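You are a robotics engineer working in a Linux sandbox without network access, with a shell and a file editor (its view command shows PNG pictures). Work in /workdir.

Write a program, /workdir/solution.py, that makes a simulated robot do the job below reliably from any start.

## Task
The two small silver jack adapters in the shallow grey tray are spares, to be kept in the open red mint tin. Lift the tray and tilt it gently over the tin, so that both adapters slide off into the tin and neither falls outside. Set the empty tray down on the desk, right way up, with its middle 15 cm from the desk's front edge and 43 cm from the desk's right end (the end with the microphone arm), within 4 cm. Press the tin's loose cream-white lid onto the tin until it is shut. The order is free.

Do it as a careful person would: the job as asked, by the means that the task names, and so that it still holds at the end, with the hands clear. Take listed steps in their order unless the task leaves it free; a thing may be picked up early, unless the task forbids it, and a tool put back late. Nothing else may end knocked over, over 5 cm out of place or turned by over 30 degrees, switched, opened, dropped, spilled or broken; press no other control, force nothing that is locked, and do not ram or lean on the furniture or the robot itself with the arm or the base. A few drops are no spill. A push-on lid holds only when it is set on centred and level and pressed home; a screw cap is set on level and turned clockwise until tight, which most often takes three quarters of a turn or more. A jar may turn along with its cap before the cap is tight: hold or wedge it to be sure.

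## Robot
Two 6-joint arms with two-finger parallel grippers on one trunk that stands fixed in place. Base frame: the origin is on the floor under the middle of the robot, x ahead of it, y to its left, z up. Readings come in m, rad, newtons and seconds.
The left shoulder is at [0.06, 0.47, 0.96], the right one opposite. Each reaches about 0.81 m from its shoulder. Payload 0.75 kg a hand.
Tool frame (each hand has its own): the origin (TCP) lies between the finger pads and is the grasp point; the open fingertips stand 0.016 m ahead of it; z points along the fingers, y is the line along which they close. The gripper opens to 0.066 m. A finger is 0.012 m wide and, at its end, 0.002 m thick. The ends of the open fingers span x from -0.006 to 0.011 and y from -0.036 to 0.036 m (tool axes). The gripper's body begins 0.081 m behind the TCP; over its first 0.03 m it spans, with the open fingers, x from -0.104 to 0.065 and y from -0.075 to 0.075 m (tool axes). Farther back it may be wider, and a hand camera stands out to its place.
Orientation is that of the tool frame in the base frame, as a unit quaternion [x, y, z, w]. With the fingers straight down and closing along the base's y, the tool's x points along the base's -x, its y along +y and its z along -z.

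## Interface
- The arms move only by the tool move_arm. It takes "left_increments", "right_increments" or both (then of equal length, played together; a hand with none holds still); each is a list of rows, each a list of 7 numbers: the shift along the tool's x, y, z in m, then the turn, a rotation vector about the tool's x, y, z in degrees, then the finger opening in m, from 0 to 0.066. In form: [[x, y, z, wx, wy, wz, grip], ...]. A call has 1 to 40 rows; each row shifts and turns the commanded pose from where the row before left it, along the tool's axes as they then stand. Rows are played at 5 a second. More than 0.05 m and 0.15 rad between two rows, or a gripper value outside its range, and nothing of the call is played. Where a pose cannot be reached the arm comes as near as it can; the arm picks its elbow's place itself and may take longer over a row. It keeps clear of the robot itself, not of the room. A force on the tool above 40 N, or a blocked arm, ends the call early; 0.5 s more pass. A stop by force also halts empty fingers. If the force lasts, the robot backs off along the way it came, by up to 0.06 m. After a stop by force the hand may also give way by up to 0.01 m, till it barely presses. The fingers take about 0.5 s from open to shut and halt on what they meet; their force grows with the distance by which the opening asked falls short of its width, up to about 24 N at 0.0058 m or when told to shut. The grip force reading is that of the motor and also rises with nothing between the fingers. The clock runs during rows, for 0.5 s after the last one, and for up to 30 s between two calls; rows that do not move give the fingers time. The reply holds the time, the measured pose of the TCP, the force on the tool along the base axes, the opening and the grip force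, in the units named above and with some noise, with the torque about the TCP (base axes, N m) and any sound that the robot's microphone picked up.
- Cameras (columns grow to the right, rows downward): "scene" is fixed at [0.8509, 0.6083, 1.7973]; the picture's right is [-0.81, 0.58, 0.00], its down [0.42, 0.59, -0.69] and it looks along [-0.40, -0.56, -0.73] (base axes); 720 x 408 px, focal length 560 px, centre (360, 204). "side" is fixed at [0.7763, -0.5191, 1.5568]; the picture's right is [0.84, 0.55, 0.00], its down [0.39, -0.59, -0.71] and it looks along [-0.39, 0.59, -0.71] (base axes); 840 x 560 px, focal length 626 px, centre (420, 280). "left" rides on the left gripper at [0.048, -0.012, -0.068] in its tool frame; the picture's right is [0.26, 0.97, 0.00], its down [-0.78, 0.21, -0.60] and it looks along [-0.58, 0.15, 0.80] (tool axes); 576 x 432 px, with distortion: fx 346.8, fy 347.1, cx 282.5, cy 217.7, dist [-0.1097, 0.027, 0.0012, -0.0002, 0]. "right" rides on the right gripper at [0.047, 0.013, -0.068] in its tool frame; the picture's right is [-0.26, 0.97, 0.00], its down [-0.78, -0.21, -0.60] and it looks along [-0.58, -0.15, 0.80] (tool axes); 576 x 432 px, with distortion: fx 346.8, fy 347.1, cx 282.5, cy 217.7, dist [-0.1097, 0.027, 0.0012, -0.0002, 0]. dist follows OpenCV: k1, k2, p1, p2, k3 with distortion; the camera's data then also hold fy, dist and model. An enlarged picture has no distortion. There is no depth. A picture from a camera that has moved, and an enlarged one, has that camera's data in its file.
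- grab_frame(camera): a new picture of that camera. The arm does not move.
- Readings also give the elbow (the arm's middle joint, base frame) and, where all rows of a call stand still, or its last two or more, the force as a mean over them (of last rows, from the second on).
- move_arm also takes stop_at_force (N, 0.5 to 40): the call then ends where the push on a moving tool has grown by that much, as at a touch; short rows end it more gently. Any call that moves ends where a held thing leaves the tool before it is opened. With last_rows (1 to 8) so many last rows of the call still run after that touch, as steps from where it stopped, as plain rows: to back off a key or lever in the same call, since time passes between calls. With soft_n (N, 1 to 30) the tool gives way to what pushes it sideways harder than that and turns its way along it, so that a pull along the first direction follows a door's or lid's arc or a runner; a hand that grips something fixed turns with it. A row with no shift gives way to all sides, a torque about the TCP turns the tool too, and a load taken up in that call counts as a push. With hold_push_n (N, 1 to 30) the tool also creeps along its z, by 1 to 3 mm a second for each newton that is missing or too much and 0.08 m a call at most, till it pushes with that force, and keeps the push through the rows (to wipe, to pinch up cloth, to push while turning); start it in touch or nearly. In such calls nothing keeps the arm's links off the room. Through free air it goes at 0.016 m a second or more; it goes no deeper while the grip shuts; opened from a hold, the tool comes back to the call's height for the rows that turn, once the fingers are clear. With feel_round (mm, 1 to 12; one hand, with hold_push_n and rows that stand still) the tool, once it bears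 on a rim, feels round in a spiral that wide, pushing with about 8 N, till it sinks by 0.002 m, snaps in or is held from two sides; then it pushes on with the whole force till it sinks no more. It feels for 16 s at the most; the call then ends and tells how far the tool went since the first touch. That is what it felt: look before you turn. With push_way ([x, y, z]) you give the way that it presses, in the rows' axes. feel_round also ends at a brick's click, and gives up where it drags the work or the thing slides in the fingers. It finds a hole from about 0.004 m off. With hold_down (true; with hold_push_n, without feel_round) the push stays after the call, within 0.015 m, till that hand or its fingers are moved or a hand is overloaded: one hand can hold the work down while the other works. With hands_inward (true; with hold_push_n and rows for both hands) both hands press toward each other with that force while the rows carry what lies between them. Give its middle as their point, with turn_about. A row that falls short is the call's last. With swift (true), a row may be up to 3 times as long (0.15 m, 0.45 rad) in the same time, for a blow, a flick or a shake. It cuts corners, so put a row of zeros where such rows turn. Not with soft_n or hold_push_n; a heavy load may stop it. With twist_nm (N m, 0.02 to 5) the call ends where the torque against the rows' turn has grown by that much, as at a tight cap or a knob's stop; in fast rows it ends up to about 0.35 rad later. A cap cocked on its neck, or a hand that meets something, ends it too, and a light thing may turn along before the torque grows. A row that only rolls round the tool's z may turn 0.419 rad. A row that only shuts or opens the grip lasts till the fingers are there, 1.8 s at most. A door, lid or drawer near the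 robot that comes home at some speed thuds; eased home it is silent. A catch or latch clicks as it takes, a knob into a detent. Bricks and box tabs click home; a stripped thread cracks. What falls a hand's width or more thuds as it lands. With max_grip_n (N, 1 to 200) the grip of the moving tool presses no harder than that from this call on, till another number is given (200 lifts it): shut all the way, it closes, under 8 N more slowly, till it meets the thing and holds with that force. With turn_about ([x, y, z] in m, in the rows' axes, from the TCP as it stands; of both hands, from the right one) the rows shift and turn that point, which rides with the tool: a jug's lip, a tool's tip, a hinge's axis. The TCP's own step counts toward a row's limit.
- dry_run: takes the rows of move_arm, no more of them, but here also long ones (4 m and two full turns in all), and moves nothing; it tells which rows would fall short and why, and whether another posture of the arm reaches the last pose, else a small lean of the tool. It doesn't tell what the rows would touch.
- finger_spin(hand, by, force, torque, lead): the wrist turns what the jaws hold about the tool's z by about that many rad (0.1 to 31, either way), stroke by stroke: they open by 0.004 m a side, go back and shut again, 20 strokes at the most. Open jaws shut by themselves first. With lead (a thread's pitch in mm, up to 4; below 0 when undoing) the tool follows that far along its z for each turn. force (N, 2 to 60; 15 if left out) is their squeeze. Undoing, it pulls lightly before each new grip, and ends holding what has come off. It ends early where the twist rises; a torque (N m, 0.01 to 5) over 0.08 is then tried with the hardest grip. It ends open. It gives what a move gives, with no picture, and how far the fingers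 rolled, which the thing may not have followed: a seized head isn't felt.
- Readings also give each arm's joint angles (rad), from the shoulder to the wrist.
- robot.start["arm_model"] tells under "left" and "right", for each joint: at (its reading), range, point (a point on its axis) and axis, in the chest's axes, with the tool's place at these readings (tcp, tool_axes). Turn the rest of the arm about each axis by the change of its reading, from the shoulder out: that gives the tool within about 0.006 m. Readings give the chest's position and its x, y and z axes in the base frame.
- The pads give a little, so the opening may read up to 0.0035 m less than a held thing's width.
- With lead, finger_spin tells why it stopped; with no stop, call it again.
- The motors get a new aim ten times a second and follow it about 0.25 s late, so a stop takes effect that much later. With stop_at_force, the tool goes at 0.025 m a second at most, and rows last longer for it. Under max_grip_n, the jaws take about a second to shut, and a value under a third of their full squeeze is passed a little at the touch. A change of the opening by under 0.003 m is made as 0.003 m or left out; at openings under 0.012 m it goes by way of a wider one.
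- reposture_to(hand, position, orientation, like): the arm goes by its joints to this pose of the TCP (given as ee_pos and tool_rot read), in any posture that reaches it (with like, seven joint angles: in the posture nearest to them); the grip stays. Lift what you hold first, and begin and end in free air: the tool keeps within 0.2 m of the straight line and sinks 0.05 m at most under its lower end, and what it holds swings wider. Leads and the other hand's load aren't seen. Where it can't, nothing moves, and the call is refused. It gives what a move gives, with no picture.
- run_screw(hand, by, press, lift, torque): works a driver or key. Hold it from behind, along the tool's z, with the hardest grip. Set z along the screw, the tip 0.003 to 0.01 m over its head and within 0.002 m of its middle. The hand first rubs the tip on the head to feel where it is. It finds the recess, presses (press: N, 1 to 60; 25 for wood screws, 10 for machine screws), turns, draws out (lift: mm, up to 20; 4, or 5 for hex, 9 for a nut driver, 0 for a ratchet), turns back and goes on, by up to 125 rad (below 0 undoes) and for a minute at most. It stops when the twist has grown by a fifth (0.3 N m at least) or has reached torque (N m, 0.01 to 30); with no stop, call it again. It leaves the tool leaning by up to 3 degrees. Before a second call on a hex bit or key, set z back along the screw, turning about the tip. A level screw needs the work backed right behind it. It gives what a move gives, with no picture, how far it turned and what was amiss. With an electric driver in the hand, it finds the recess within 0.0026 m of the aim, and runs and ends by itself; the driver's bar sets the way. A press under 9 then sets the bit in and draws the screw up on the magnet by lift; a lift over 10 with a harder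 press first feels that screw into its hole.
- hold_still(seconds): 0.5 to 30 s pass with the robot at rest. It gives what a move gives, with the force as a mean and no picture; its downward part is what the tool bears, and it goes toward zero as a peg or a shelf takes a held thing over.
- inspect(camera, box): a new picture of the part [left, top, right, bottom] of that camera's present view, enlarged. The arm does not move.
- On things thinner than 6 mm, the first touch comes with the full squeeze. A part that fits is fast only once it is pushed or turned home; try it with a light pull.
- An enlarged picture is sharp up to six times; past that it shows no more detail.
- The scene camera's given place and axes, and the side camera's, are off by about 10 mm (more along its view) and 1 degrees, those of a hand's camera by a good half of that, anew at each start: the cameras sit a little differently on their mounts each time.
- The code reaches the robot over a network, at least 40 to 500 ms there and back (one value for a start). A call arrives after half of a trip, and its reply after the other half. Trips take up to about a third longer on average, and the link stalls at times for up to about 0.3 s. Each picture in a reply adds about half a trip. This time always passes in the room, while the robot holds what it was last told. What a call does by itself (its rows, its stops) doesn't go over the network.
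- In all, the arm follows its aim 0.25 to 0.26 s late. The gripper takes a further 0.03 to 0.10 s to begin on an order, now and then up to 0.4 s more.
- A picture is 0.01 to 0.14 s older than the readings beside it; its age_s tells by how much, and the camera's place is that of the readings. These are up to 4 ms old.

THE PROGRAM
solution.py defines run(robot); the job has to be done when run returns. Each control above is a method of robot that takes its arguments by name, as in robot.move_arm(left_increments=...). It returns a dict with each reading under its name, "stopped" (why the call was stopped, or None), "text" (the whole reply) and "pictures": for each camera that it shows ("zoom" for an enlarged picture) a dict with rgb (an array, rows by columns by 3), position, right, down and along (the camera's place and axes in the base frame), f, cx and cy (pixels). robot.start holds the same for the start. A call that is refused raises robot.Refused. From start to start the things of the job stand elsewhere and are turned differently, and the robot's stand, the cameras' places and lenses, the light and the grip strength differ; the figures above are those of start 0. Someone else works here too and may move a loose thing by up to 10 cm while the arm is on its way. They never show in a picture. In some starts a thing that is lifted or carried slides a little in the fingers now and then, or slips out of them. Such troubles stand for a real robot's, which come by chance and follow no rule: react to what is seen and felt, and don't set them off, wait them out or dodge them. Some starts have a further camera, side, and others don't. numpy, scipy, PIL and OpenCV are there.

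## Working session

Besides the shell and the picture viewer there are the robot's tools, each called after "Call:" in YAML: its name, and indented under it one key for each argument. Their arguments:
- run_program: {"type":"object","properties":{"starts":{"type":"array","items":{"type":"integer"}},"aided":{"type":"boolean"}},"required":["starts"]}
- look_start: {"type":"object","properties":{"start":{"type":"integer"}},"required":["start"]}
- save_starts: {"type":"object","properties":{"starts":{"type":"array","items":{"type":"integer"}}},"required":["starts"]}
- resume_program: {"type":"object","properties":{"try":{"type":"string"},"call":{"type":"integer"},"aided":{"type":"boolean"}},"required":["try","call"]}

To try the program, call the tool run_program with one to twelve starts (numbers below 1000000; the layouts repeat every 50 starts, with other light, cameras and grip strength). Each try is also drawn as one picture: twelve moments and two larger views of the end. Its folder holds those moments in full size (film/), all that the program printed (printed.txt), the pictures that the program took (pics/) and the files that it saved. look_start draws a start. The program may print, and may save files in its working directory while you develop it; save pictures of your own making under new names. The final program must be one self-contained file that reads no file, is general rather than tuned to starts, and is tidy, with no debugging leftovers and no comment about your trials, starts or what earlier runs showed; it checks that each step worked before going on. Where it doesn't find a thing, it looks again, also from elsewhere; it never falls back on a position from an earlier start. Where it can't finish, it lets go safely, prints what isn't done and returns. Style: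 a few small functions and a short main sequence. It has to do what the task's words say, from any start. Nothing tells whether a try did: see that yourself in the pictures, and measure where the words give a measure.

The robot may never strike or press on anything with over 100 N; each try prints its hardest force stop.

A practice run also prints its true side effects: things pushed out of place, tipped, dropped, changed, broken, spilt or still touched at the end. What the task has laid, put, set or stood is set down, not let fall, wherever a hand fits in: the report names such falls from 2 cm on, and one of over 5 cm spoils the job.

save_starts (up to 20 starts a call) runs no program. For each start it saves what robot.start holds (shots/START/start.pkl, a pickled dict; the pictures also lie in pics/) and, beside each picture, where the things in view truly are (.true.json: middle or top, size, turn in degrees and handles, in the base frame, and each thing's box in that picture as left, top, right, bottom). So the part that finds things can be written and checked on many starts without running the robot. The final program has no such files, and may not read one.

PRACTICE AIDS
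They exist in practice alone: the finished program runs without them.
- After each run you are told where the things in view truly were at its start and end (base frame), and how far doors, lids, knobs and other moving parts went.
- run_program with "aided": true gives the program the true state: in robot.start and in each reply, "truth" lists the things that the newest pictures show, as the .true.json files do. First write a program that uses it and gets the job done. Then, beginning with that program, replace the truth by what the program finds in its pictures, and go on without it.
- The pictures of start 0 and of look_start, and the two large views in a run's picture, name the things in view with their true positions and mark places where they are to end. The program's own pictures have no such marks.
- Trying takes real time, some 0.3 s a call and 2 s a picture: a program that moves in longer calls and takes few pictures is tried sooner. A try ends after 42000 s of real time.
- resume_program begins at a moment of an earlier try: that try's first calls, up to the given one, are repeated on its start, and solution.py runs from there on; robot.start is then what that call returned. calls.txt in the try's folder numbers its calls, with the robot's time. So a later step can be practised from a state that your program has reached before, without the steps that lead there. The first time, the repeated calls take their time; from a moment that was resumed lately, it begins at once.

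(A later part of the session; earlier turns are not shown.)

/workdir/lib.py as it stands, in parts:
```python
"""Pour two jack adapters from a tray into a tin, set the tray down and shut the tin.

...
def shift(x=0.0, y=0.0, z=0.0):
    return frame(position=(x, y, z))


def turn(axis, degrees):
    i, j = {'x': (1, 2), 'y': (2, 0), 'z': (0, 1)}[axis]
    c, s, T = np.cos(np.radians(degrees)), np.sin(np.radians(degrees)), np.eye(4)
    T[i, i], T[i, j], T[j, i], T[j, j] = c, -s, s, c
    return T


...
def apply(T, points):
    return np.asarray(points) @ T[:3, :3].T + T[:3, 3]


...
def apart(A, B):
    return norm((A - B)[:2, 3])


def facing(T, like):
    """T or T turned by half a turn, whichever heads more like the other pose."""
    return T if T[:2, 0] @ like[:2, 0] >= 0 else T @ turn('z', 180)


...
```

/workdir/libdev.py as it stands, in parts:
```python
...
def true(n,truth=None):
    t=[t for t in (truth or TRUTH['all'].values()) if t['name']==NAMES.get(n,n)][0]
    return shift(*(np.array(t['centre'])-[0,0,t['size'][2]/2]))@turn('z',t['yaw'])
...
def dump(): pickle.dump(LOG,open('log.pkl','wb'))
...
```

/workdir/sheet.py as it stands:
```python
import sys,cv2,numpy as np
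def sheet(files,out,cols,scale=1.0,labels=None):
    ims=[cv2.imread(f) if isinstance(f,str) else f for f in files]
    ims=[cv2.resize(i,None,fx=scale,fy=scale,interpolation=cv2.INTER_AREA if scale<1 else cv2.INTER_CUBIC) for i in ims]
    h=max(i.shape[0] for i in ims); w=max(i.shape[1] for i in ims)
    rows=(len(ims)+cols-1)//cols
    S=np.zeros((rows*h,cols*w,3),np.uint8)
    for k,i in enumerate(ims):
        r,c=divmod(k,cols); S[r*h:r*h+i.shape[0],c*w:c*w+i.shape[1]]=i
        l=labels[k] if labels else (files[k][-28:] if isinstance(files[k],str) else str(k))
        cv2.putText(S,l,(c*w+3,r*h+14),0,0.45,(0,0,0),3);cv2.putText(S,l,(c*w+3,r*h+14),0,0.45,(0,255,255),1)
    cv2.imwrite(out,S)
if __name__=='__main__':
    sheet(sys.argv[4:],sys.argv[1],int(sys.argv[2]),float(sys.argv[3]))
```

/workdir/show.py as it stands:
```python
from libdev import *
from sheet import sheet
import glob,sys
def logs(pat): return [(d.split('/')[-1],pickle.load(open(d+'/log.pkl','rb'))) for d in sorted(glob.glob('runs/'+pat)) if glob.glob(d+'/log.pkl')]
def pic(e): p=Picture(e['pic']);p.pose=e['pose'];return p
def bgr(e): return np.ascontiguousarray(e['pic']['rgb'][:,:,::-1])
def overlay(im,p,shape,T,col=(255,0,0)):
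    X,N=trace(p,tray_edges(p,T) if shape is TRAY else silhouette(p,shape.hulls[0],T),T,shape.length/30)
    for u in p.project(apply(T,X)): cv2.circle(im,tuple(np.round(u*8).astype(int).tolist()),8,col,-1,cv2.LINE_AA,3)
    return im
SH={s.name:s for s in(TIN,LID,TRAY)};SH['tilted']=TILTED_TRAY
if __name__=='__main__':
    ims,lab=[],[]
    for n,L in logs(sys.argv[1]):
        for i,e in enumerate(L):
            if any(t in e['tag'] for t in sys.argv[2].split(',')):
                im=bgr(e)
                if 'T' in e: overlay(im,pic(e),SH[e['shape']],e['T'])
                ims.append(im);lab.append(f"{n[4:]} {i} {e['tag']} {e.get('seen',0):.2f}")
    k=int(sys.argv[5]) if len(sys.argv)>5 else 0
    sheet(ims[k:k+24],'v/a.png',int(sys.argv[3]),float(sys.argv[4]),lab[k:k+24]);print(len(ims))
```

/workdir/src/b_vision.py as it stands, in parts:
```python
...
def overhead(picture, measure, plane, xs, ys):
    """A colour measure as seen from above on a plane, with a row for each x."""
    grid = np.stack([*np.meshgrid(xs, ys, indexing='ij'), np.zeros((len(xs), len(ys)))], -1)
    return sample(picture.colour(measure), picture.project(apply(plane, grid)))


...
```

```bash
cd /workdir; cat poursim.py | head -80
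```

```text
import mujoco, numpy as np, sys
from scipy.spatial.transform import Rotation as Rot
# tray frame: origin at outer pouring corner, floor underside; +x along long wall, +y along short wall, +z up
def xml(rng,tinyaw):
    mu=rng.uniform(0.25,0.9); kind=rng.choice(['cylinder','cylinder','capsule','box'],p=[.35,.35,.1,.2])
    def ad(x,y,flip):
        if kind=='box': g='<geom type="box" size="0.0095 0.00475 0.00475" pos="-0.0135 0 0" density="6000"/><geom type="cylinder" size="0.0032" fromto="-0.004 0 0 0.023 0 0" density="7000"/>'
        elif kind=='capsule': g='<geom type="cylinder" size="0.00475" fromto="-0.023 0 0 -0.004 0 0" density="7000"/><geom type="capsule" size="0.0032" fromto="-0.004 0 0 0.02 0 0" density="7000"/>'
        else: g='<geom type="cylinder" size="0.00475" fromto="-0.023 0 0 -0.004 0 0" density="7000"/><geom type="cylinder" size="0.0032" fromto="-0.004 0 0 0.023 0 0" density="7000"/>'
        return f'<body><freejoint/>{g}</body>'
    w=0.0025
    return f'''<mujoco><option timestep="0.001" cone="elliptic" impratio="5" integrator="implicitfast"/>
<default><geom friction="{mu} 0.002 {rng.uniform(0.00002,0.0004)}" condim="{rng.choice([4,6])}" solref="{rng.uniform(0.003,0.008)} 1"/></default>
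<worldbody><geom type="plane" size="1 1 .1" contype="2" conaffinity="1"/>
<body euler="0 0 {tinyaw}"><geom type="box" size=".0325 .025 .001" pos="0 0 .001" contype="2" conaffinity="1"/>
<geom type="box" size=".001 .025 .035" pos=".0315 0 .035" contype="2" conaffinity="1"/><geom type="box" size=".001 .025 .035" pos="-.0315 0 .035" contype="2" conaffinity="1"/>
<geom type="box" size=".0325 .001 .035" pos="0 .024 .035" contype="2" conaffinity="1"/><geom type="box" size=".0325 .001 .035" pos="0 -.024 .035" contype="2" conaffinity="1"/></body>
<body gravcomp="1"><freejoint/><inertial pos="0 0 0" mass="100" diaginertia="10 10 10"/>
<geom type="box" size=".075 .05 .0015" pos=".075 .05 .0015" contype="4" conaffinity="1"/>
<geom type="box" size=".075 {w/2} .007" pos=".075 {w/2} .007" contype="4" conaffinity="1"/><geom type="box" size=".075 {w/2} .007" pos=".075 {.1-w/2} .007" contype="4" conaffinity="1"/>
<geom type="box" size="{w/2} .05 .007" pos="{w/2} .05 .007" contype="4" conaffinity="1"/><geom type="box" size="{w/2} .05 .007" pos="{.15-w/2} .05 .007" contype="4" conaffinity="1"/></body>
{ad(0,0,0)}{ad(0,0,0)}</worldbody></mujoco>''',(round(mu,2),str(kind))
def orient(theta,psi):
    # downhill direction in tray plane: -(sin psi, cos psi); in the world it points along +x
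    d=-np.array([np.sin(psi),np.cos(psi)])
    return Rot.from_euler('y',theta)*Rot.from_euler('z',-np.arctan2(d[1],d[0]))
LIP=np.array([0,0,0.014])
def trial(seed,psi=45,psi0=None,tinyaw=90,off=(0,0),depth=0.01,tmax=135,rate=20,err=0.003,flip=False,trace=False):
    rng=np.random.default_rng(seed)
    x,info=xml(rng,tinyaw+rng.normal()*2);m=mujoco.MjModel.from_xml_string(x);d=mujoco.MjData(m)
    e=rng.normal(size=3)*err; psi+=rng.normal()*3
    if psi0 is None: psi0=psi
    def P(t):
        th=np.clip((t-0.2)*rate,0,tmax)
        ps=np.interp(th,[0,25,60],[psi0,psi0,psi])
        R=orient(np.radians(th),np.radians(ps))
        z=0.07+np.interp(th,[0,50,80,200],[0.025,0.015,-depth,-depth])
        return np.array([off[0],off[1],z])+e-R.apply(LIP),R
    p,R=P(0)
    side=rng.choice([-1,1])
    for k,(a,b) in enumerate([(0.091,0.05),(0.066,0.05+side*0.009)]):
        if flip: a=0.15-a
        d.qpos[7+7*k:10+7*k]=p+R.apply([a+rng.normal()*0.001,b,0.008]);d.qpos[10+7*k:14+7*k]=(R*Rot.from_euler('z',np.pi*flip+rng.normal()*0.02)).as_quat(scalar_first=True)
    T=0.2+tmax/rate+0.8;dt=0.02;left=[None,None]
    for t in np.arange(0,T,dt):
        p,R=P(t);p2,R2=P(t+dt)
        d.qpos[:3]=p;d.qpos[3:7]=R.as_quat(scalar_first=True);d.qvel[:3]=(p2-p)/dt;d.qvel[3:6]=(R.inv()*R2).as_rotvec()/dt
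        mujoco.mj_step(m,d,20)
        for k in range(2):
            c=d.xipos[3+k]
            if left[k] is None and c[2]<0.07-depth-0.012: left[k]=(round((t-0.2)*rate),np.round(c[:2]*1000))
    res=''
    for k in range(2):
        c=Rot.from_euler('z',-tinyaw,degrees=True).apply(d.xipos[3+k])
        res+='I' if abs(c[0])<0.031 and abs(c[1])<0.024 and c[2]<0.045 else ('S' if c[2]>0.045 else 'O')
    return res,info,left
if __name__=='__main__':
    import time;t=time.time()
    for s in range(10): print(trial(s,off=(0.0,0.0)))
    print(time.time()-t)
```

```bash
cd /workdir; cat > t28.py <<'E'
from show import *
ims=[];lab=[]
for n,L in logs('03[34]*'):
    E=[e for e in L if e.get('shape')=='tilted']
    if not E or n=='033_start36': continue
    row=[]
    for e in E[1:8:1]:
        xs,ys=np.arange(-.06,.06,.0005),np.arange(.012,.056,.0005)
        p=pic(e);im=np.dstack([overhead(p,lambda r,g,b:(b,g,r)[k],e['T']@shift(z=.008),xs,ys).T for k in range(3)])
        ims.append(np.nan_to_num(im).astype(np.uint8));lab.append(n[2]+'/'+n[9:])
sheet(ims,'v/a.png',7,1,lab)
E
python3 t28.py
```

```text
(no output)
```

View /workdir/v/a.png

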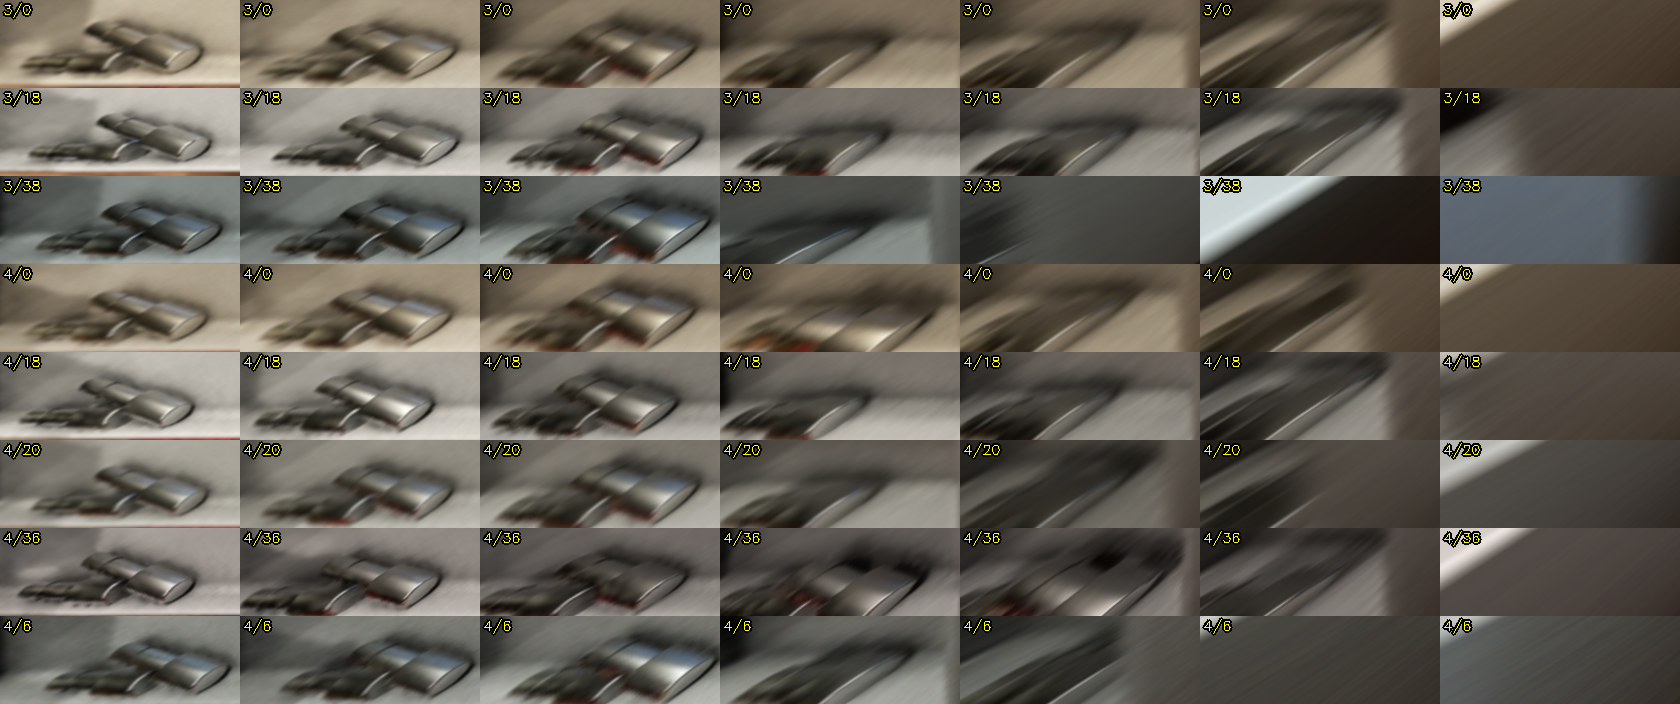

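```bash
cd /workdir; cat > t29.py <<'E'
from show import *
ims=[];lab=[]
for n,L in logs('03[34]*'):
    for i,e in enumerate(L):
        if e['tag']!='marks' or not(13<i<24): continue
        p=pic(e);T=e['T']
        xs,ys=np.arange(-0.06,0.06,0.001),np.arange(-0.046,0.046,0.001)
        im=np.nan_to_num(overhead(p,darkness,T@shift(z=.008),xs,ys))
        l=cv2.morphologyEx(im,cv2.MORPH_TOPHAT,np.ones((7,1)))
        ims.append(cv2.resize(np.hstack([np.clip(np.exp(-im)-40,0,255),(l>.15)*255]).astype(np.uint8),None,fx=2,fy=2)[:,:,None].repeat(3,2));lab.append(n[2:]+' %d'%i)
sheet(ims,'v/a.png',4,1,lab)
E
python3 t29.py
```

```text
(no output)
```

View /workdir/v/a.png

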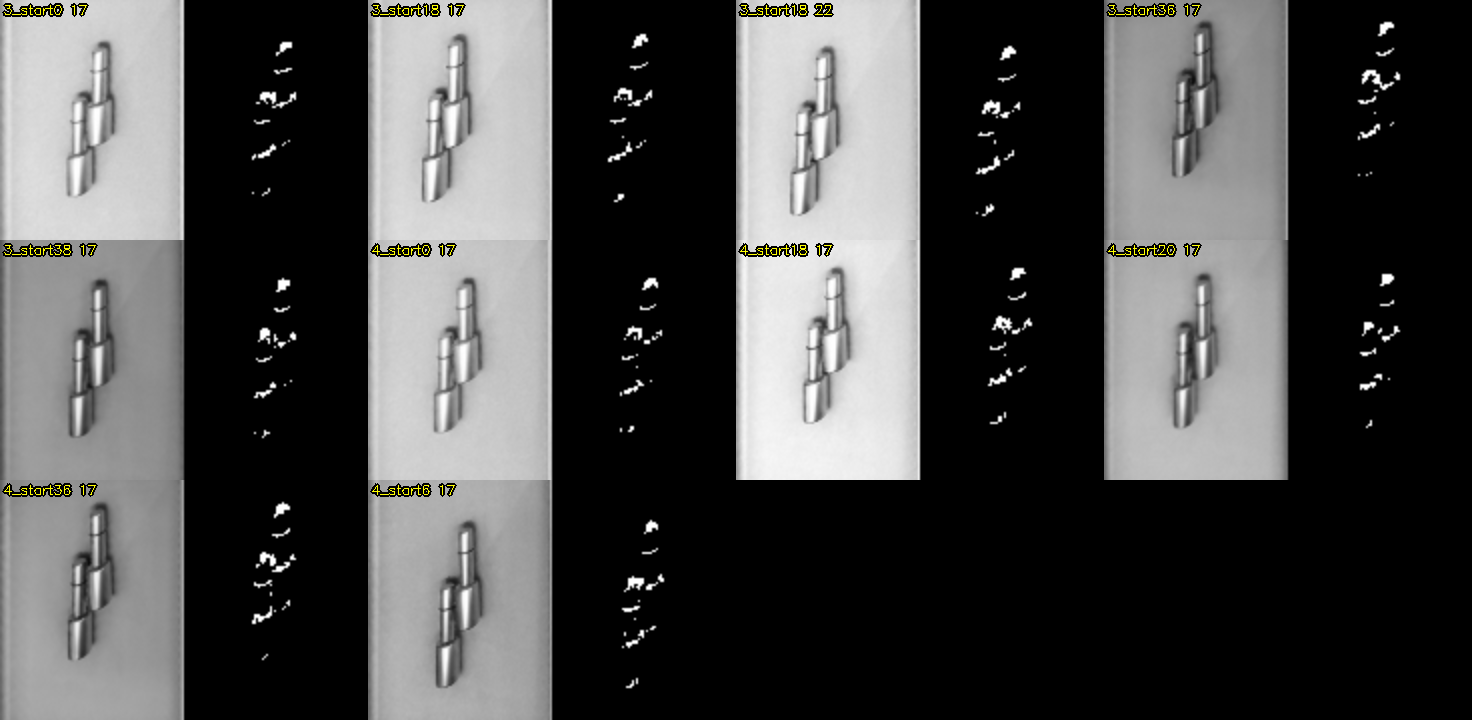

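```bash
cd /workdir; cat > t30.py <<'E'
from show import *
def meas(p,T,xs,ys):
    im=overhead(p,darkness,T@shift(z=.008),xs,ys);im=np.nan_to_num(im,nan=np.nanmedian(im));out=[];masks=[]
    g=cv2.morphologyEx(im,cv2.MORPH_GRADIENT,np.ones((3,1)))
    a=cv2.morphologyEx(im,cv2.MORPH_TOPHAT,np.ones((15,15)))
    b=cv2.morphologyEx(im,cv2.MORPH_TOPHAT,np.ones((7,7)))
    c=np.abs(im-np.median(im,0))
    for m in (g>.15,b>.2,c>.25):
        m=cv2.morphologyEx(m.astype(np.uint8),cv2.MORPH_CLOSE,np.ones((9,9)),borderValue=0)
        m=cv2.morphologyEx(m,cv2.MORPH_OPEN,np.ones((4,4)),borderValue=0)
        masks.append(m*255);out.append(xs[np.nonzero(m)[0]].mean()*1000 if m.any() else np.nan)
    return out,np.hstack([np.clip(np.exp(-im)-40,0,255)]+masks).astype(np.uint8)
F=[];E=[];ims=[];lab=[]
for n,L in logs('0[123]*'):
    if n<'015': continue
    k=0
    for i,e in enumerate(L):
        if not e.get('last'): continue
        ad=[x for x in e['last'] if x['name']=='jack adapter']
        if len(ad)!=2: continue
        if e['tag']=='marks':
            tt=facing(true('tray',e['truth'].values()),e['T']);x=[apply(inv(tt),a['centre'])[0]*1000 for a in ad if apart(shift(*a['centre']),tt)<.08]
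            if len(x)!=2: continue
            o,im=meas(pic(e),e['T'],np.arange(-.06,.06,.001),np.arange(-.044,.044,.001));F.append(np.array(o)-np.mean(x))
        elif e.get('shape')=='tilted' and n>'028' and n!='033_start36':
            k+=1
            if k>3: continue
            tin=L[i-1]['T'];tt=facing(true('tin',e['last']),tin);x=np.mean([apply(inv(tt),a['centre'])[0]*1000 for a in ad])
            o,im=meas(pic(e),e['T'],np.arange(-.066,.066,.001),np.arange(.015,.05,.001))
            o=[apply(inv(tin)@e['T'],(v/1000,.04,.008))[0]*1000 for v in o];E.append(np.array(o)-x);print(n,k,np.round(E[-1],1),'true %.0f'%x)
            ims.append(cv2.resize(im,None,fx=2,fy=2)[:,:,None].repeat(3,2));lab.append(n[2]+n[9:])
for R in (F,E): R=np.array(R);print(len(R),np.nanmean(R,0).round(1),np.nanstd(R,0).round(1),np.nanmin(R,0).round(1),np.nanmax(R,0).round(1))
sheet(ims[::2],'v/a.png',5,1,lab[::2])
E
python3 t30.py
```

```text
028_start20 1 [22.4 12.6  9.3] true 13
028_start20 2 [ 4.9 -2.8  8.4] true 0
028_start20 3 [17.8 15.8 11.7] true 17
033_start0 1 [-2.1 -1.8 -1.9] true -2
033_start0 2 [-10.6 -11.5 -11.5] true 9
033_start0 3 [20.2 17.  21.3] true 19
033_start18 1 [ 2.5 -3.2  8.8] true -1
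033_start18 2 [ 0.4  0.6 -1.4] true -4
033_start18 3 [12.6 16.5  6.6] true 13
033_start38 1 [-2.3 10.4 -3. ] true 11
033_start38 2 [-3.6  7.2  2.1] true 0
033_start38 3 [6.2 8.9 7.5] true 4
034_start0 1 [-2.2 15.2  2.8] true -3
034_start0 2 [17.8 10.  18.5] true -4
034_start0 3 [15.6 12.   9.5] true -3
034_start18 1 [-2.5  7.7 11.5] true -11
034_start18 2 [ 8.  10.4 19.5] true -10
034_start18 3 [10.4 13.1  7.9] true -8
034_start20 1 [18.1 12.6 25. ] true 4
034_start20 2 [20.8 19.6 20.7] true -8
034_start20 3 [14.8 12.1 12. ] true -8
034_start36 1 [15.1 17.2 24.6] true -3
034_start36 2 [ 7.2  6.6 15.9] true 2
034_start36 3 [16.4 18.1 21.7] true 8
034_start6 1 [ -7.1   6.4 -22.5] true 13
034_start6 2 [ -6.1   8.8 -10.1] true 16
034_start6 3 [ 6.2  4.9 -5.1] true 11
61 [-11.1  -1.7   1.9] [2.9 3.3 3. ] [-18.   -8.2  -4.8] [-2.   8.1 10.7]
27 [7.4 9.  7.8] [ 9.6  7.4 11.6] [-10.6 -11.5 -22.5] [22.4 19.6 25. ]
```

View /workdir/v/a.png

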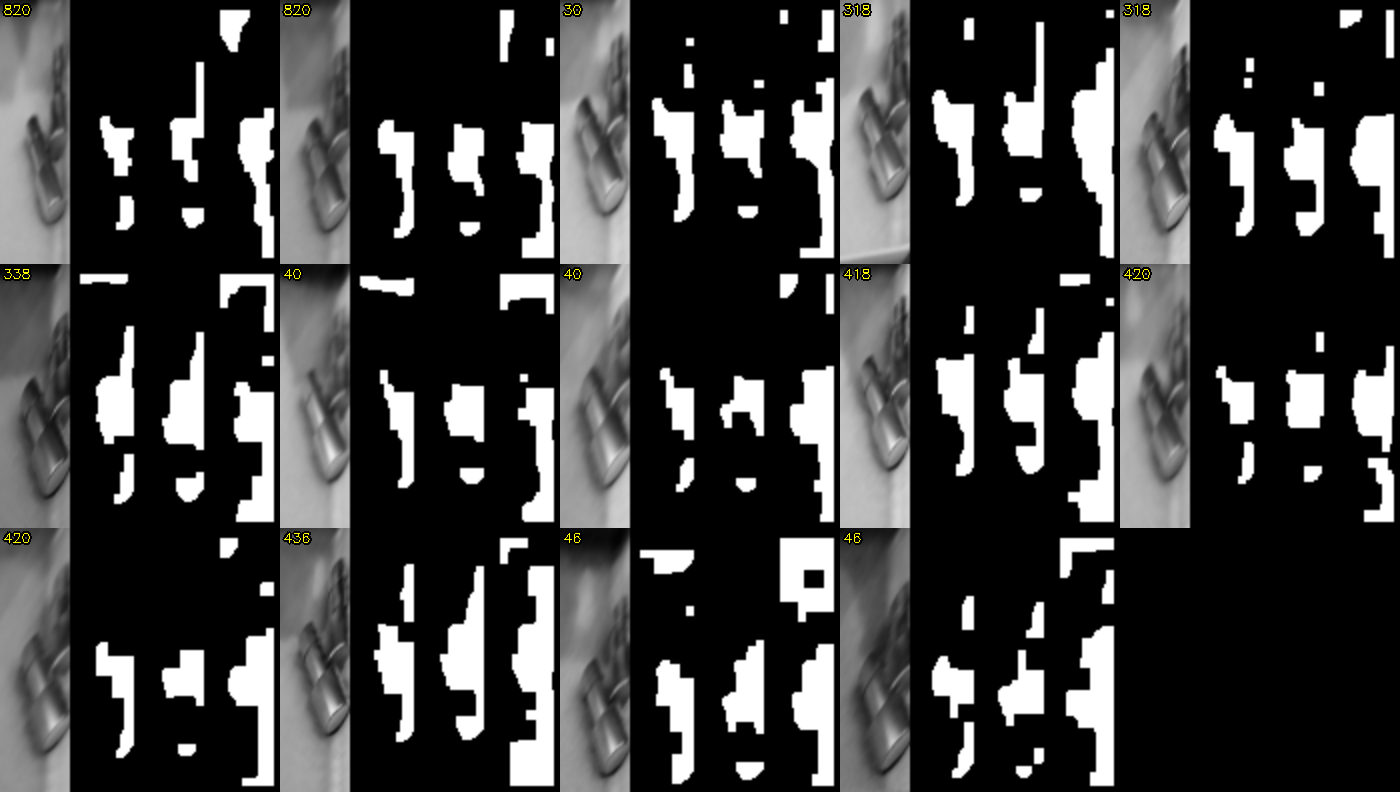

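```bash
cd /workdir; cat > t31.py <<'E'
from show import *
xs,ys=np.arange(-.066,.066,.001),np.arange(-.046,.046,.001)
D=[]
for n,L in logs('0[123]*'):
    if n<'015': continue
    for i,e in enumerate(L):
        if not e.get('last') or e['tag']!='marks': continue
        ad=[x for x in e['last'] if x['name']=='jack adapter']
        tt=facing(true('tray',e['truth'].values()),e['T']);x=[apply(inv(tt),a['centre'])*1000 for a in ad if apart(shift(*a['centre']),tt)<.08]
        D.append((n[1:3]+n[9:]+' %d'%i,np.nan_to_num(overhead(pic(e),darkness,e['T']@shift(z=.008),xs,ys)),np.array(x)))
pickle.dump(D,open('marks.pkl','wb'));print(len(D))
E
python3 t31.py; cat > t32.py <<'E'
from show import *
D=pickle.load(open('marks.pkl','rb'));xs=np.arange(-66,66.)
def blob(im,k,th):
    lines=cv2.morphologyEx(im,cv2.MORPH_TOPHAT,np.ones((k,k)))>th
    m=cv2.morphologyEx(lines.astype(np.uint8),cv2.MORPH_CLOSE,np.ones((9,9)),borderValue=0)
    return cv2.morphologyEx(m,cv2.MORPH_OPEN,np.ones((5,5)),borderValue=0)
for k,th in product((5,7,9),(.06,.1,.15)):
    R=[];Z=[];N=[]
    for n,im,x in D:
        m=blob(im,k,th);r=xs[np.nonzero(m)[0]]
        if len(x)==2: R.append((r.mean()-x[:,0].mean(),(r.min()+r.max())/2-x[:,0].mean()));N.append(len(r))
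        elif len(x)==0: Z.append(len(r))
    R=np.array(R);print(k,th,R.mean(0).round(1),R.std(0).round(1),R.min(0).round(1),R.max(0).round(1),'two',min(N),max(N),'empty',sorted(Z)[-4:])
k,th=7,.1;ims=[];lab=[]
def err(d):
    r=xs[np.nonzero(blob(d[1],k,th))[0]]
    return abs(r.mean()-d[2][:,0].mean()-1) if len(d[2])==2 else len(r)/30
for n,im,x in sorted(D,key=err)[::-1][:15]:
    ims.append(cv2.resize(np.hstack([np.clip(np.exp(-im)-40,0,255),blob(im,k,th)*255]).astype(np.uint8),None,fx=1.6,fy=1.6)[:,:,None].repeat(3,2));lab.append(n+' %.0f'%err((n,im,x)))
sheet(ims,'v/a.png',5,1,lab)
E
python3 t32.py
```

```text
84
5 0.06 [ 0.9 -0.7] [2.  2.1] [-5.9 -7.8] [7.2 5.8] two 812 1327 empty [0, 0, 0, 0]
5 0.1 [ 0.4 -0.9] [2.6 2.4] [-8.4 -9.5] [7.7 5.8] two 657 1283 empty [0, 0, 0, 0]
5 0.15 [-1.5 -1.1] [3.5 2.6] [ -8.5 -10. ] [7.8 5.8] two 565 1209 empty [0, 0, 0, 0]
7 0.06 [ 0.1 -0.9] [2.7 4.9] [ -7.5 -11. ] [ 7.3 12.5] two 1011 1777 empty [0, 0, 70, 116]
7 0.1 [ 0.4 -1. ] [2.2 2.1] [-6.2 -7.8] [7.4 5.3] two 832 1326 empty [0, 0, 0, 0]
7 0.15 [-1.2 -1. ] [3.  2.1] [-6.9 -7.8] [7.4 5.8] two 655 1236 empty [0, 0, 0, 0]
9 0.06 [-1.1 -3.3] [2.5 5.1] [ -8.5 -14.3] [ 4.4 10.5] two 1207 2098 empty [125, 175, 338, 471]
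9 0.1 [ 0.4 -1. ] [1.8 2.1] [ -3.7 -10. ] [6.5 5.3] two 976 1646 empty [0, 0, 0, 0]
9 0.15 [ 0.6 -0.7] [1.9 1.7] [-3.5 -4. ] [7.1 5.3] two 855 1315 empty [0, 0, 0, 0]
```

View /workdir/v/a.png

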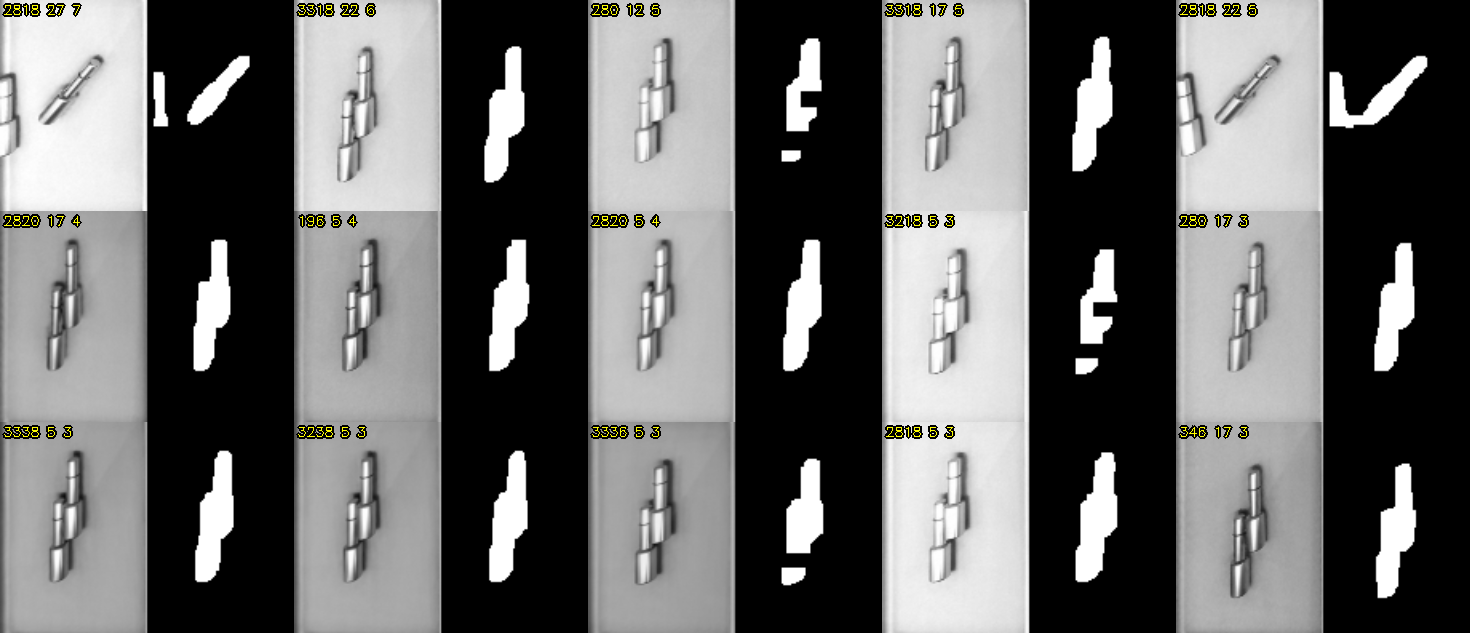

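```bash
cd /workdir; cat > t33.py <<'E'
from show import *
ims=[];lab=[]
for n,L in logs('03[3-9]*'):
    for i,e in enumerate(L):
        if e['tag']!='above': continue
        xs,ys=np.arange(-.036,.036,.00025),np.arange(-.028,.028,.00025)
        p=pic(e);im=np.dstack([overhead(p,lambda r,g,b:(b,g,r)[k],e['T']@shift(z=.005),xs,ys) for k in range(3)])
        ims.append(np.nan_to_num(im).astype(np.uint8));lab.append(n[1:]+' %.2f'%e['seen'])
sheet(ims,'v/a.png',5,1,lab)
E
python3 t33.py
```

```text
(no output)
```

View /workdir/v/a.png

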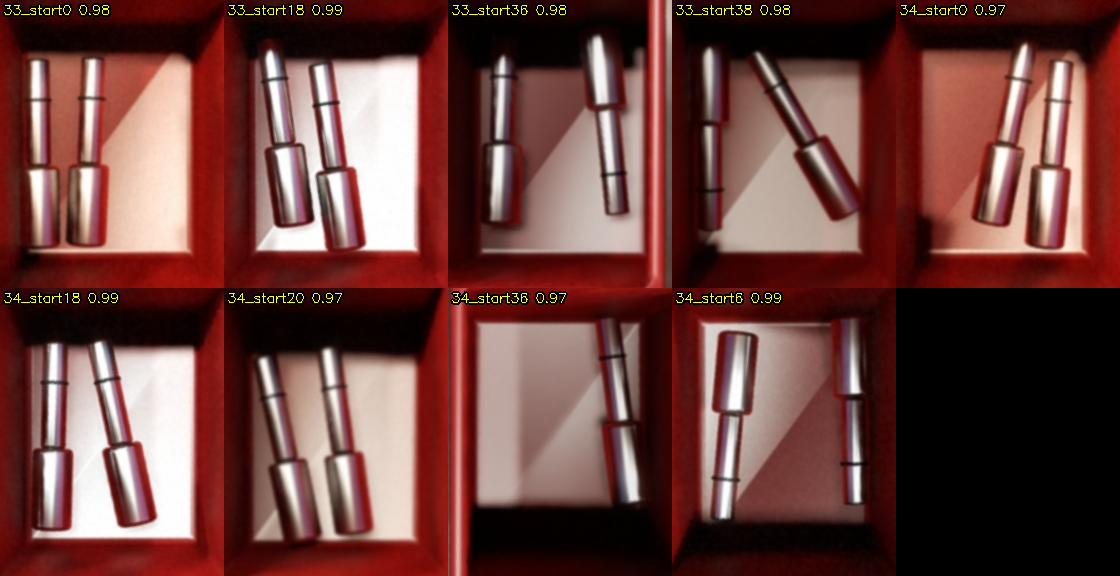

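```bash
cd /workdir; cat > t34.py <<'E'
from show import *
ims=[];lab=[]
for n,L in logs('03[1-9]*')+logs('0[4-9]*'):
    for i,e in enumerate(L):
        if e['tag']!='above' or 'T' not in e: continue
        xs,ys=np.arange(-.031,.031,.0005),np.arange(-.024,.024,.0005)
        p=pic(e);im=np.nan_to_num(overhead(p,lambda r,g,b:np.log(b+40),e['T']@shift(z=.008),xs,ys));o=[];M=[]
        for k,th in ((9,.35),(11,.4),(11,.55)):
            m=cv2.morphologyEx(im,cv2.MORPH_TOPHAT,np.ones((k,k)))>th
            sk=m&(im>=cv2.dilate(im,np.ones((1,11))))
            o.append('%4d %3d'%(m.sum(),sk.sum()));M.append(m*120+sk*135)
        ad=[x['centre'] for x in e['truth'].values() if x['name']=='jack adapter']
        print(n,*o,sep=' | ')
        ims.append(np.hstack([np.exp(im)-40]+M[1:2]).clip(0,255).astype(np.uint8)[:,:,None].repeat(3,2));lab.append(n[1:3]+n[9:])
sheet(ims[-24:],'v/a.png',6,1.3,lab[-24:])
E
python3 t34.py
```

```text
031_start20 | 1437 223 | 1651 228 | 1288 218
031_start20 |  961 194 | 1081 207 |  755 157
033_start0 | 1478 242 | 1743 237 | 1438 203
033_start18 | 2112 295 | 2617 289 | 2137 280
033_start36 | 2008 358 | 2470 374 | 1989 368
033_start38 | 1283 171 | 1424 174 | 1219 173
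034_start0 | 2308 308 | 2939 328 | 2630 325
034_start18 | 1875 219 | 2103 217 | 1788 202
034_start20 | 1748 257 | 2043 278 | 1616 259
034_start36 | 1039 236 | 1170 237 |  966 151
034_start6 | 2048 284 | 2331 291 | 1982 279
```

View /workdir/v/a.png

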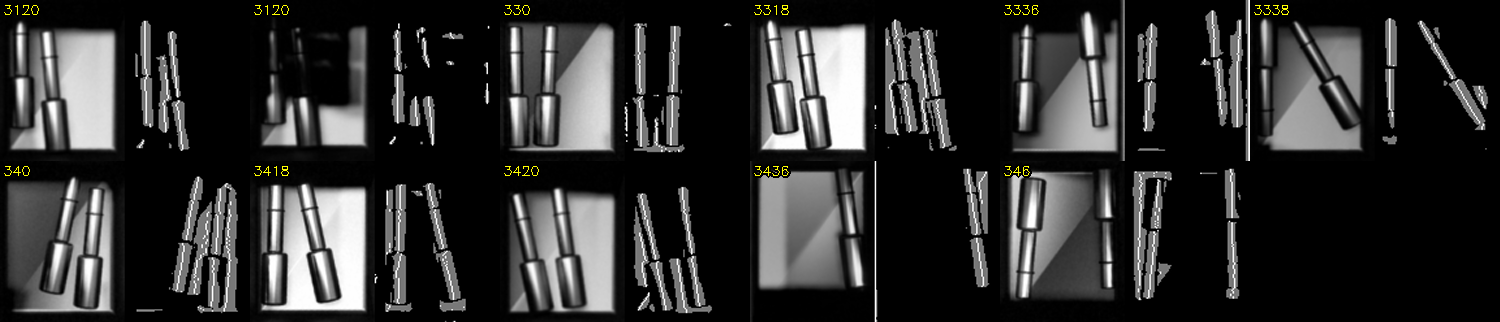

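```bash
cd /workdir; cat > t35.py <<'E'
from show import *
def count(p,tin,dbg):
    steps=np.arange(-.056,.056,.0005)
    im=np.nan_to_num(overhead(p,lambda r,g,b:np.log(b+40),tin@shift(z=.008),steps,steps),nan=3.7)
    grid=np.mgrid[-52:53,-52:53]/2;best=[]
    for angle in range(0,360,6):
        u,v=np.tensordot(turn('z',angle)[:2,:2],grid,1)
        radius=np.where(u>4,4.9,3.4)
        body=(np.abs(u)<23)&(np.abs(v)<radius)
        look=np.where((np.abs(u-4)<.6)|(np.abs(u+13)<.4),-1,np.cos(np.pi*v/radius))
        s=cv2.matchTemplate(im,look.astype(np.float32),cv2.TM_CCOEFF_NORMED,mask=body.astype(np.float32))
        best.append(np.nan_to_num(s,posinf=0,neginf=0))
    best=np.array(best);out=[];n=best.shape[1];g=np.mgrid[:n,:n]
    for k in range(3):
        a,i,j=np.unravel_index(best.argmax(),best.shape);out.append((round(float(best.max()),2),int(a*6),int(i-n//2)/2,int(j-n//2)/2))
        u,v=np.tensordot(turn('z',a*6)[:2,:2],(g-np.array([i,j])[:,None,None])/2,1)
        best[:,(np.abs(u)<30)&(np.abs(v)<6)]=0
    return out
for n,L in logs('03[1-9]*')+logs('0[4-9]*'):
    for i,e in enumerate(L):
        if e['tag']=='above' and 'T' in e: print(n,count(pic(e),e['T'],0))
E
python3 t35.py
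```

```text
031_start20 [(0.72, 0, -5.5, -16.0), (0.63, 354, 3.0, -4.5), (0.49, 180, 3.5, 17.5)]
031_start20 [(0.69, 0, -7.0, -15.5), (0.58, 180, 2.5, 18.0), (0.48, 354, 1.0, -4.0)]
033_start0 [(0.79, 0, 1.5, -18.0), (0.73, 0, 1.0, -5.5), (0.48, 180, 3.0, 16.5)]
033_start18 [(0.62, 354, -3.5, -13.5), (0.55, 354, 2.5, -1.0), (0.49, 180, 3.5, 17.5)]
033_start36 [(0.71, 0, -4.0, -14.5), (0.69, 174, -5.0, 11.5), (0.68, 180, 4.0, 18.5)]
033_start38 [(0.78, 180, -1.5, -18.5), (0.65, 330, -3.5, 4.5), (0.44, 150, 6.5, 2.5)]
034_start0 [(0.78, 12, -3.5, 0.0), (0.73, 6, 1.5, 11.0), (0.69, 0, 4.0, 17.0)]
034_start18 [(0.82, 0, 0.5, -14.5), (0.71, 348, -0.5, 1.5), (0.49, 180, 3.5, 18.0)]
034_start20 [(0.73, 348, 3.5, -13.0), (0.52, 168, 4.5, -6.0), (0.49, 0, 1.0, -26.0)]
034_start36 [(0.77, 354, -6.0, 14.5), (0.55, 180, -14.0, -25.5), (0.48, 0, -5.0, -18.5)]
034_start6 [(0.8, 180, -4.5, 17.0), (0.76, 186, -1.0, -13.0), (0.69, 180, -4.5, -19.0)]
```

```bash
cd /workdir; cat > t34.py <<'E'
from show import *
ims=[];lab=[]
for n,L in logs('03[1-9]*')+logs('0[4-9]*'):
    for i,e in enumerate(L):
        if e['tag']!='above' or 'T' not in e: continue
        xs,ys=np.arange(-.03,.03,.0005),np.arange(-.022,.022,.0005)
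        p=pic(e);im=np.nan_to_num(overhead(p,lambda r,g,b:-np.log(b+40),e['T']@shift(z=.008),xs,ys));o=[];M=[]
        for k,th in ((5,.2),(5,.3),(7,.3),(7,.4)):
            m=cv2.morphologyEx(im,cv2.MORPH_TOPHAT,np.ones((k,1)))>th
            m=cv2.morphologyEx(m.astype(np.uint8),cv2.MORPH_OPEN,np.ones((1,3)))
            o.append('%4d %3d'%(m.sum(),cv2.connectedComponents(cv2.dilate(m,np.ones((3,3))))[0]-1));M.append(m*255)
        print(n,*o,sep=' | ')
        ims.append(np.hstack([np.exp(-im)-40]+M[2:3]).clip(0,255).astype(np.uint8)[:,:,None].repeat(3,2));lab.append(n[1:3]+n[9:])
sheet(ims[-24:],'v/a.png',6,1.3,lab[-24:])
E
python3 t34.py
```

```text
031_start20 |  103   6 |   56   5 |   69   5 |   30   3
031_start20 |   60   4 |   24   2 |   47   3 |   26   3
033_start0 |  140   6 |  101   6 |  105   6 |   74   6
033_start18 |  121   5 |   98   5 |  116   5 |   91   5
033_start36 |  145   6 |   98   6 |  125   6 |   77   5
033_start38 |  106   5 |   62   4 |  181  10 |   75   8
034_start0 |  122   6 |   92   6 |   98   6 |   61   6
034_start18 |  129   6 |  103   6 |  120   6 |   92   6
034_start20 |   82   5 |   48   5 |   59   5 |   32   3
034_start36 |   54   2 |   37   2 |   40   2 |   34   2
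034_start6 |  134   7 |   87   5 |  113   6 |   81   6
```

View /workdir/v/a.png

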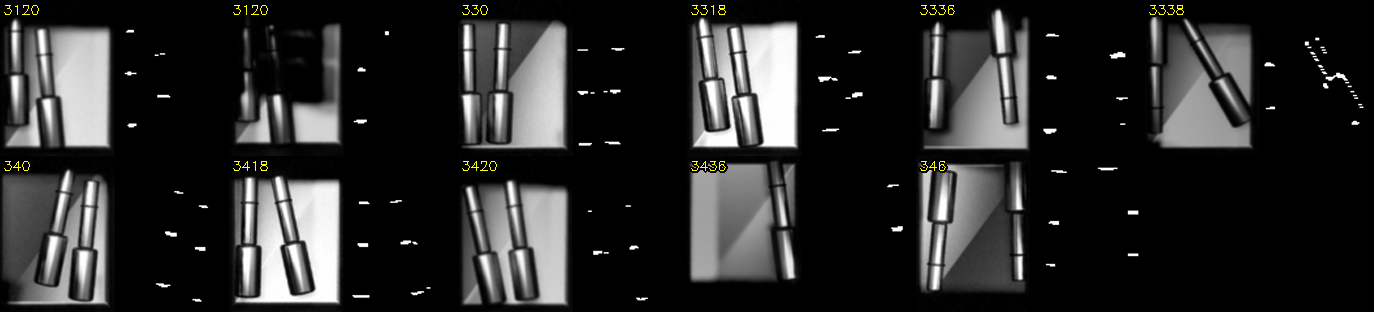

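```bash
cd /workdir; for s in 20 18 0; do echo == $s; cut -c1-140 runs/034_start$s/trace.txt | awk '$1>165' | grep -E "DESK|tray|touch right|grip right|TROUBLE" | grep -v tilt_tray ; done; echo; awk '$1>=334' runs/034_start18/trace.txt | cut -c1-120
```

```text
== 20
180 touch right -1,3,3 8
187 #42 measure_desk tray 0.78 375,-216,779/-0,4,64 G 7,-3,-21 E 4,-35,-21/-1
189 DESK 235,-649,800/0,0,-1 tray rel 132,436,-0/0,0,65 true 131,440
197 #46 examine tray 0.68 373,-190,784/0,4,65 G -2,-1,-16 E 2,-10,-16/0
199 #47 take tray 0.07 395,-194,797/0,4,65 G 22,-4,14 E 36,84,-3/1
199 take TROUBLE the tray is not seen where it should be
205 #48 measure_desk tray 0.70 361,-314,785/-0,4,64 G 3,-4,-15 E 2,-36,-15/-0
207 DESK 237,-638,800/0,0,-1 tray rel 118,326,-0/0,0,65 true 119,342
210 #51 examine tray 0.65 366,-281,779/-1,5,64 G 5,3,-21 E 7,-3,-21/0
212 #52 take tray 0.35 373,-299,788/-0,4,64 G 7,-18,9 E 14,-21,-12/-0
220 touch right 0,1,2 6
221 grip right 0.0024
221 took tray right lean 20 to 400,-183,800/0,0,65
223 move TROUBLE the right arm stopped: stopped in row 1 (right hand): the held thing left the tool; the commanded pose is now the measured 
230 #53 measure_desk tray 0.73 357,-320,788/-0,3,63 G 3,0,-12 E 4,-37,-12/-1
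232 DESK 240,-653,800/0,0,-0 tray rel 114,334,0/0,0,64 true 113,337
235 #56 examine tray 0.65 361,-287,779/-1,5,64 G 4,3,-21 E 8,-3,-21/-0
237 #57 take tray 0.22 344,-289,788/-1,3,65 G -17,-2,9 E -9,-5,-12/1
246 touch right 0,-0,2 8
247 grip right 0.0024
247 took tray right lean 20 to 397,-196,800/0,0,65
258 touch right 1,1,0 8
264 #58 measure_desk tray 0.76 412,-233,771/-2,6,63 G 15,3,-29 E 12,-31,-29/-3
266 DESK 232,-636,800/0,0,-2 tray rel 166,410,0/0,0,65 true 161,419
269 #61 examine tray 0.69 402,-211,784/0,4,66 G -1,-3,-16 E 1,-10,-16/-0
271 #62 take tray 0.26 390,-205,784/0,4,67 G -12,6,-1 E -11,-4,-16/1
279 touch right 1,1,2 16
280 grip right 0.0024
280 took tray right lean 20 to 386,-196,800/0,0,65
293 touch right 0,1,0 10
299 #63 measure_desk tray 0.65 402,-238,776/-2,6,63 G 13,-0,-24 E 11,-33,-24/-2
301 DESK 234,-636,800/0,0,-2 tray rel 154,404,-0/0,0,65 true 151,416
304 #66 examine tray 0.70 392,-215,784/0,4,65 G -1,-1,-16 E 1,-10,-16/0
306 #67 take tray 0.27 380,-209,783/1,3,66 G -12,6,-1 E -11,-4,-17/1
315 touch right 2,1,2 8
316 grip right 0.0024
316 took tray right lean 20 to 389,-194,800/0,0,65
327 touch right 1,0,-0 7
333 #68 measure_desk tray 0.68 405,-232,775/-2,6,63 G 11,1,-25 E 13,-32,-25/-2
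335 DESK 233,-636,800/0,0,-2 tray rel 158,410,0/0,0,65 true 153,421
335 ==== STEP place_tray True [('tin', '429,4,800', -94), ('lid', '400,200,800', -90)]
== 18
185 touch right -0,-0,1 3
192 #42 measure_desk tray 0.76 462,-215,792/1,-1,71 G 1,-2,-8 E -8,12,-8/-0
194 DESK 334,-653,800/0,0,0 tray rel 128,438,0/0,0,71 true 130,443
203 #46 examine tray 0.73 472,-225,796/1,-1,70 G -5,-4,-4 E 2,2,-4/-1
205 #47 take tray 0.54 470,-227,794/1,-1,70 G -2,-2,-3 E 0,0,-6/-1
215 touch right 2,0,-7 11
216 grip right 0.0023
216 took tray right lean 20 to 494,-238,800/0,0,65
229 touch right 1,1,1 9
236 #48 measure_desk tray 0.76 483,-235,790/1,-1,68 G 1,-0,-10 E -7,12,-10/0
238 DESK 333,-653,800/0,0,0 tray rel 150,418,-0/0,0,68 true 151,423
238 ==== STEP place_tray True [('tin', '431,3,800', -97), ('lid', '500,150,800', -90)]
== 0
196 touch right 2,1,-0 10
204 #45 measure_desk tray 0.74 478,-242,786/3,-2,73 G 3,3,-14 E -21,28,-14/2
206 DESK 332,-693,800/0,0,2 tray rel 162,446,0/0,0,71 true 160,450
214 #49 examine tray 0.68 501,-268,795/2,-2,69 G -1,-5,-5 E 1,2,-5/-2
216 #50 take tray 0.57 498,-270,791/2,-2,70 G -3,-2,-4 E -2,-0,-9/-1
226 touch right 0,-0,-8 5
227 grip right 0.0024
227 took tray right lean 20 to 490,-289,800/0,0,65
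240 touch right 1,0,0 6
246 #51 measure_desk tray 0.75 467,-273,785/3,-1,71 G 2,1,-15 E -21,27,-15/2
248 DESK 332,-694,800/0,0,2 tray rel 150,416,0/0,0,69 true 149,419
248 ==== STEP place_tray True [('tin', '428,-1,800', 94), ('lid', '500,100,800', -90)]

336 #63 examine lid 0.96 427,4,867/-3,-2,-94 G 5,-2,-3 E -2,0,-3/3
338 #64 take lid 0.88 428,-2,871/-3,-4,-94 G 1,-6,5 E -1,-6,1/3
341 grip left 0.0507
341 took lid left lean 20 to 423,57,870/0,0,12
351 touch left 1,0,5 5
357 #65 examine lid 0.95 370,42,871/-2,3,12 G -2,0,1 E -2,-1,1/4
360 #66 examine lid 0.96 371,44,866/-2,4,11 G 4,-4,-4 E -2,0,-4/3
364 #67 examine lid 0.97 370,44,866/-2,4,11 G 6,-3,-4 E -2,0,-4/3
366 #68 take lid 0.82 372,46,863/-2,2,11 G 1,2,-3 E -1,2,-7/3
369 grip left 0.0504
369 took lid left lean 10 to 423,57,870/0,0,12
380 touch left 0,-1,-2 2
386 #69 examine lid 0.98 424,54,866/-2,4,13 G 4,-3,-4 E -1,-0,-4/4
386 ==== STEP return_tin True [('tin', '426,54,800', 11), ('lid', '426,54,870', 9)]
```

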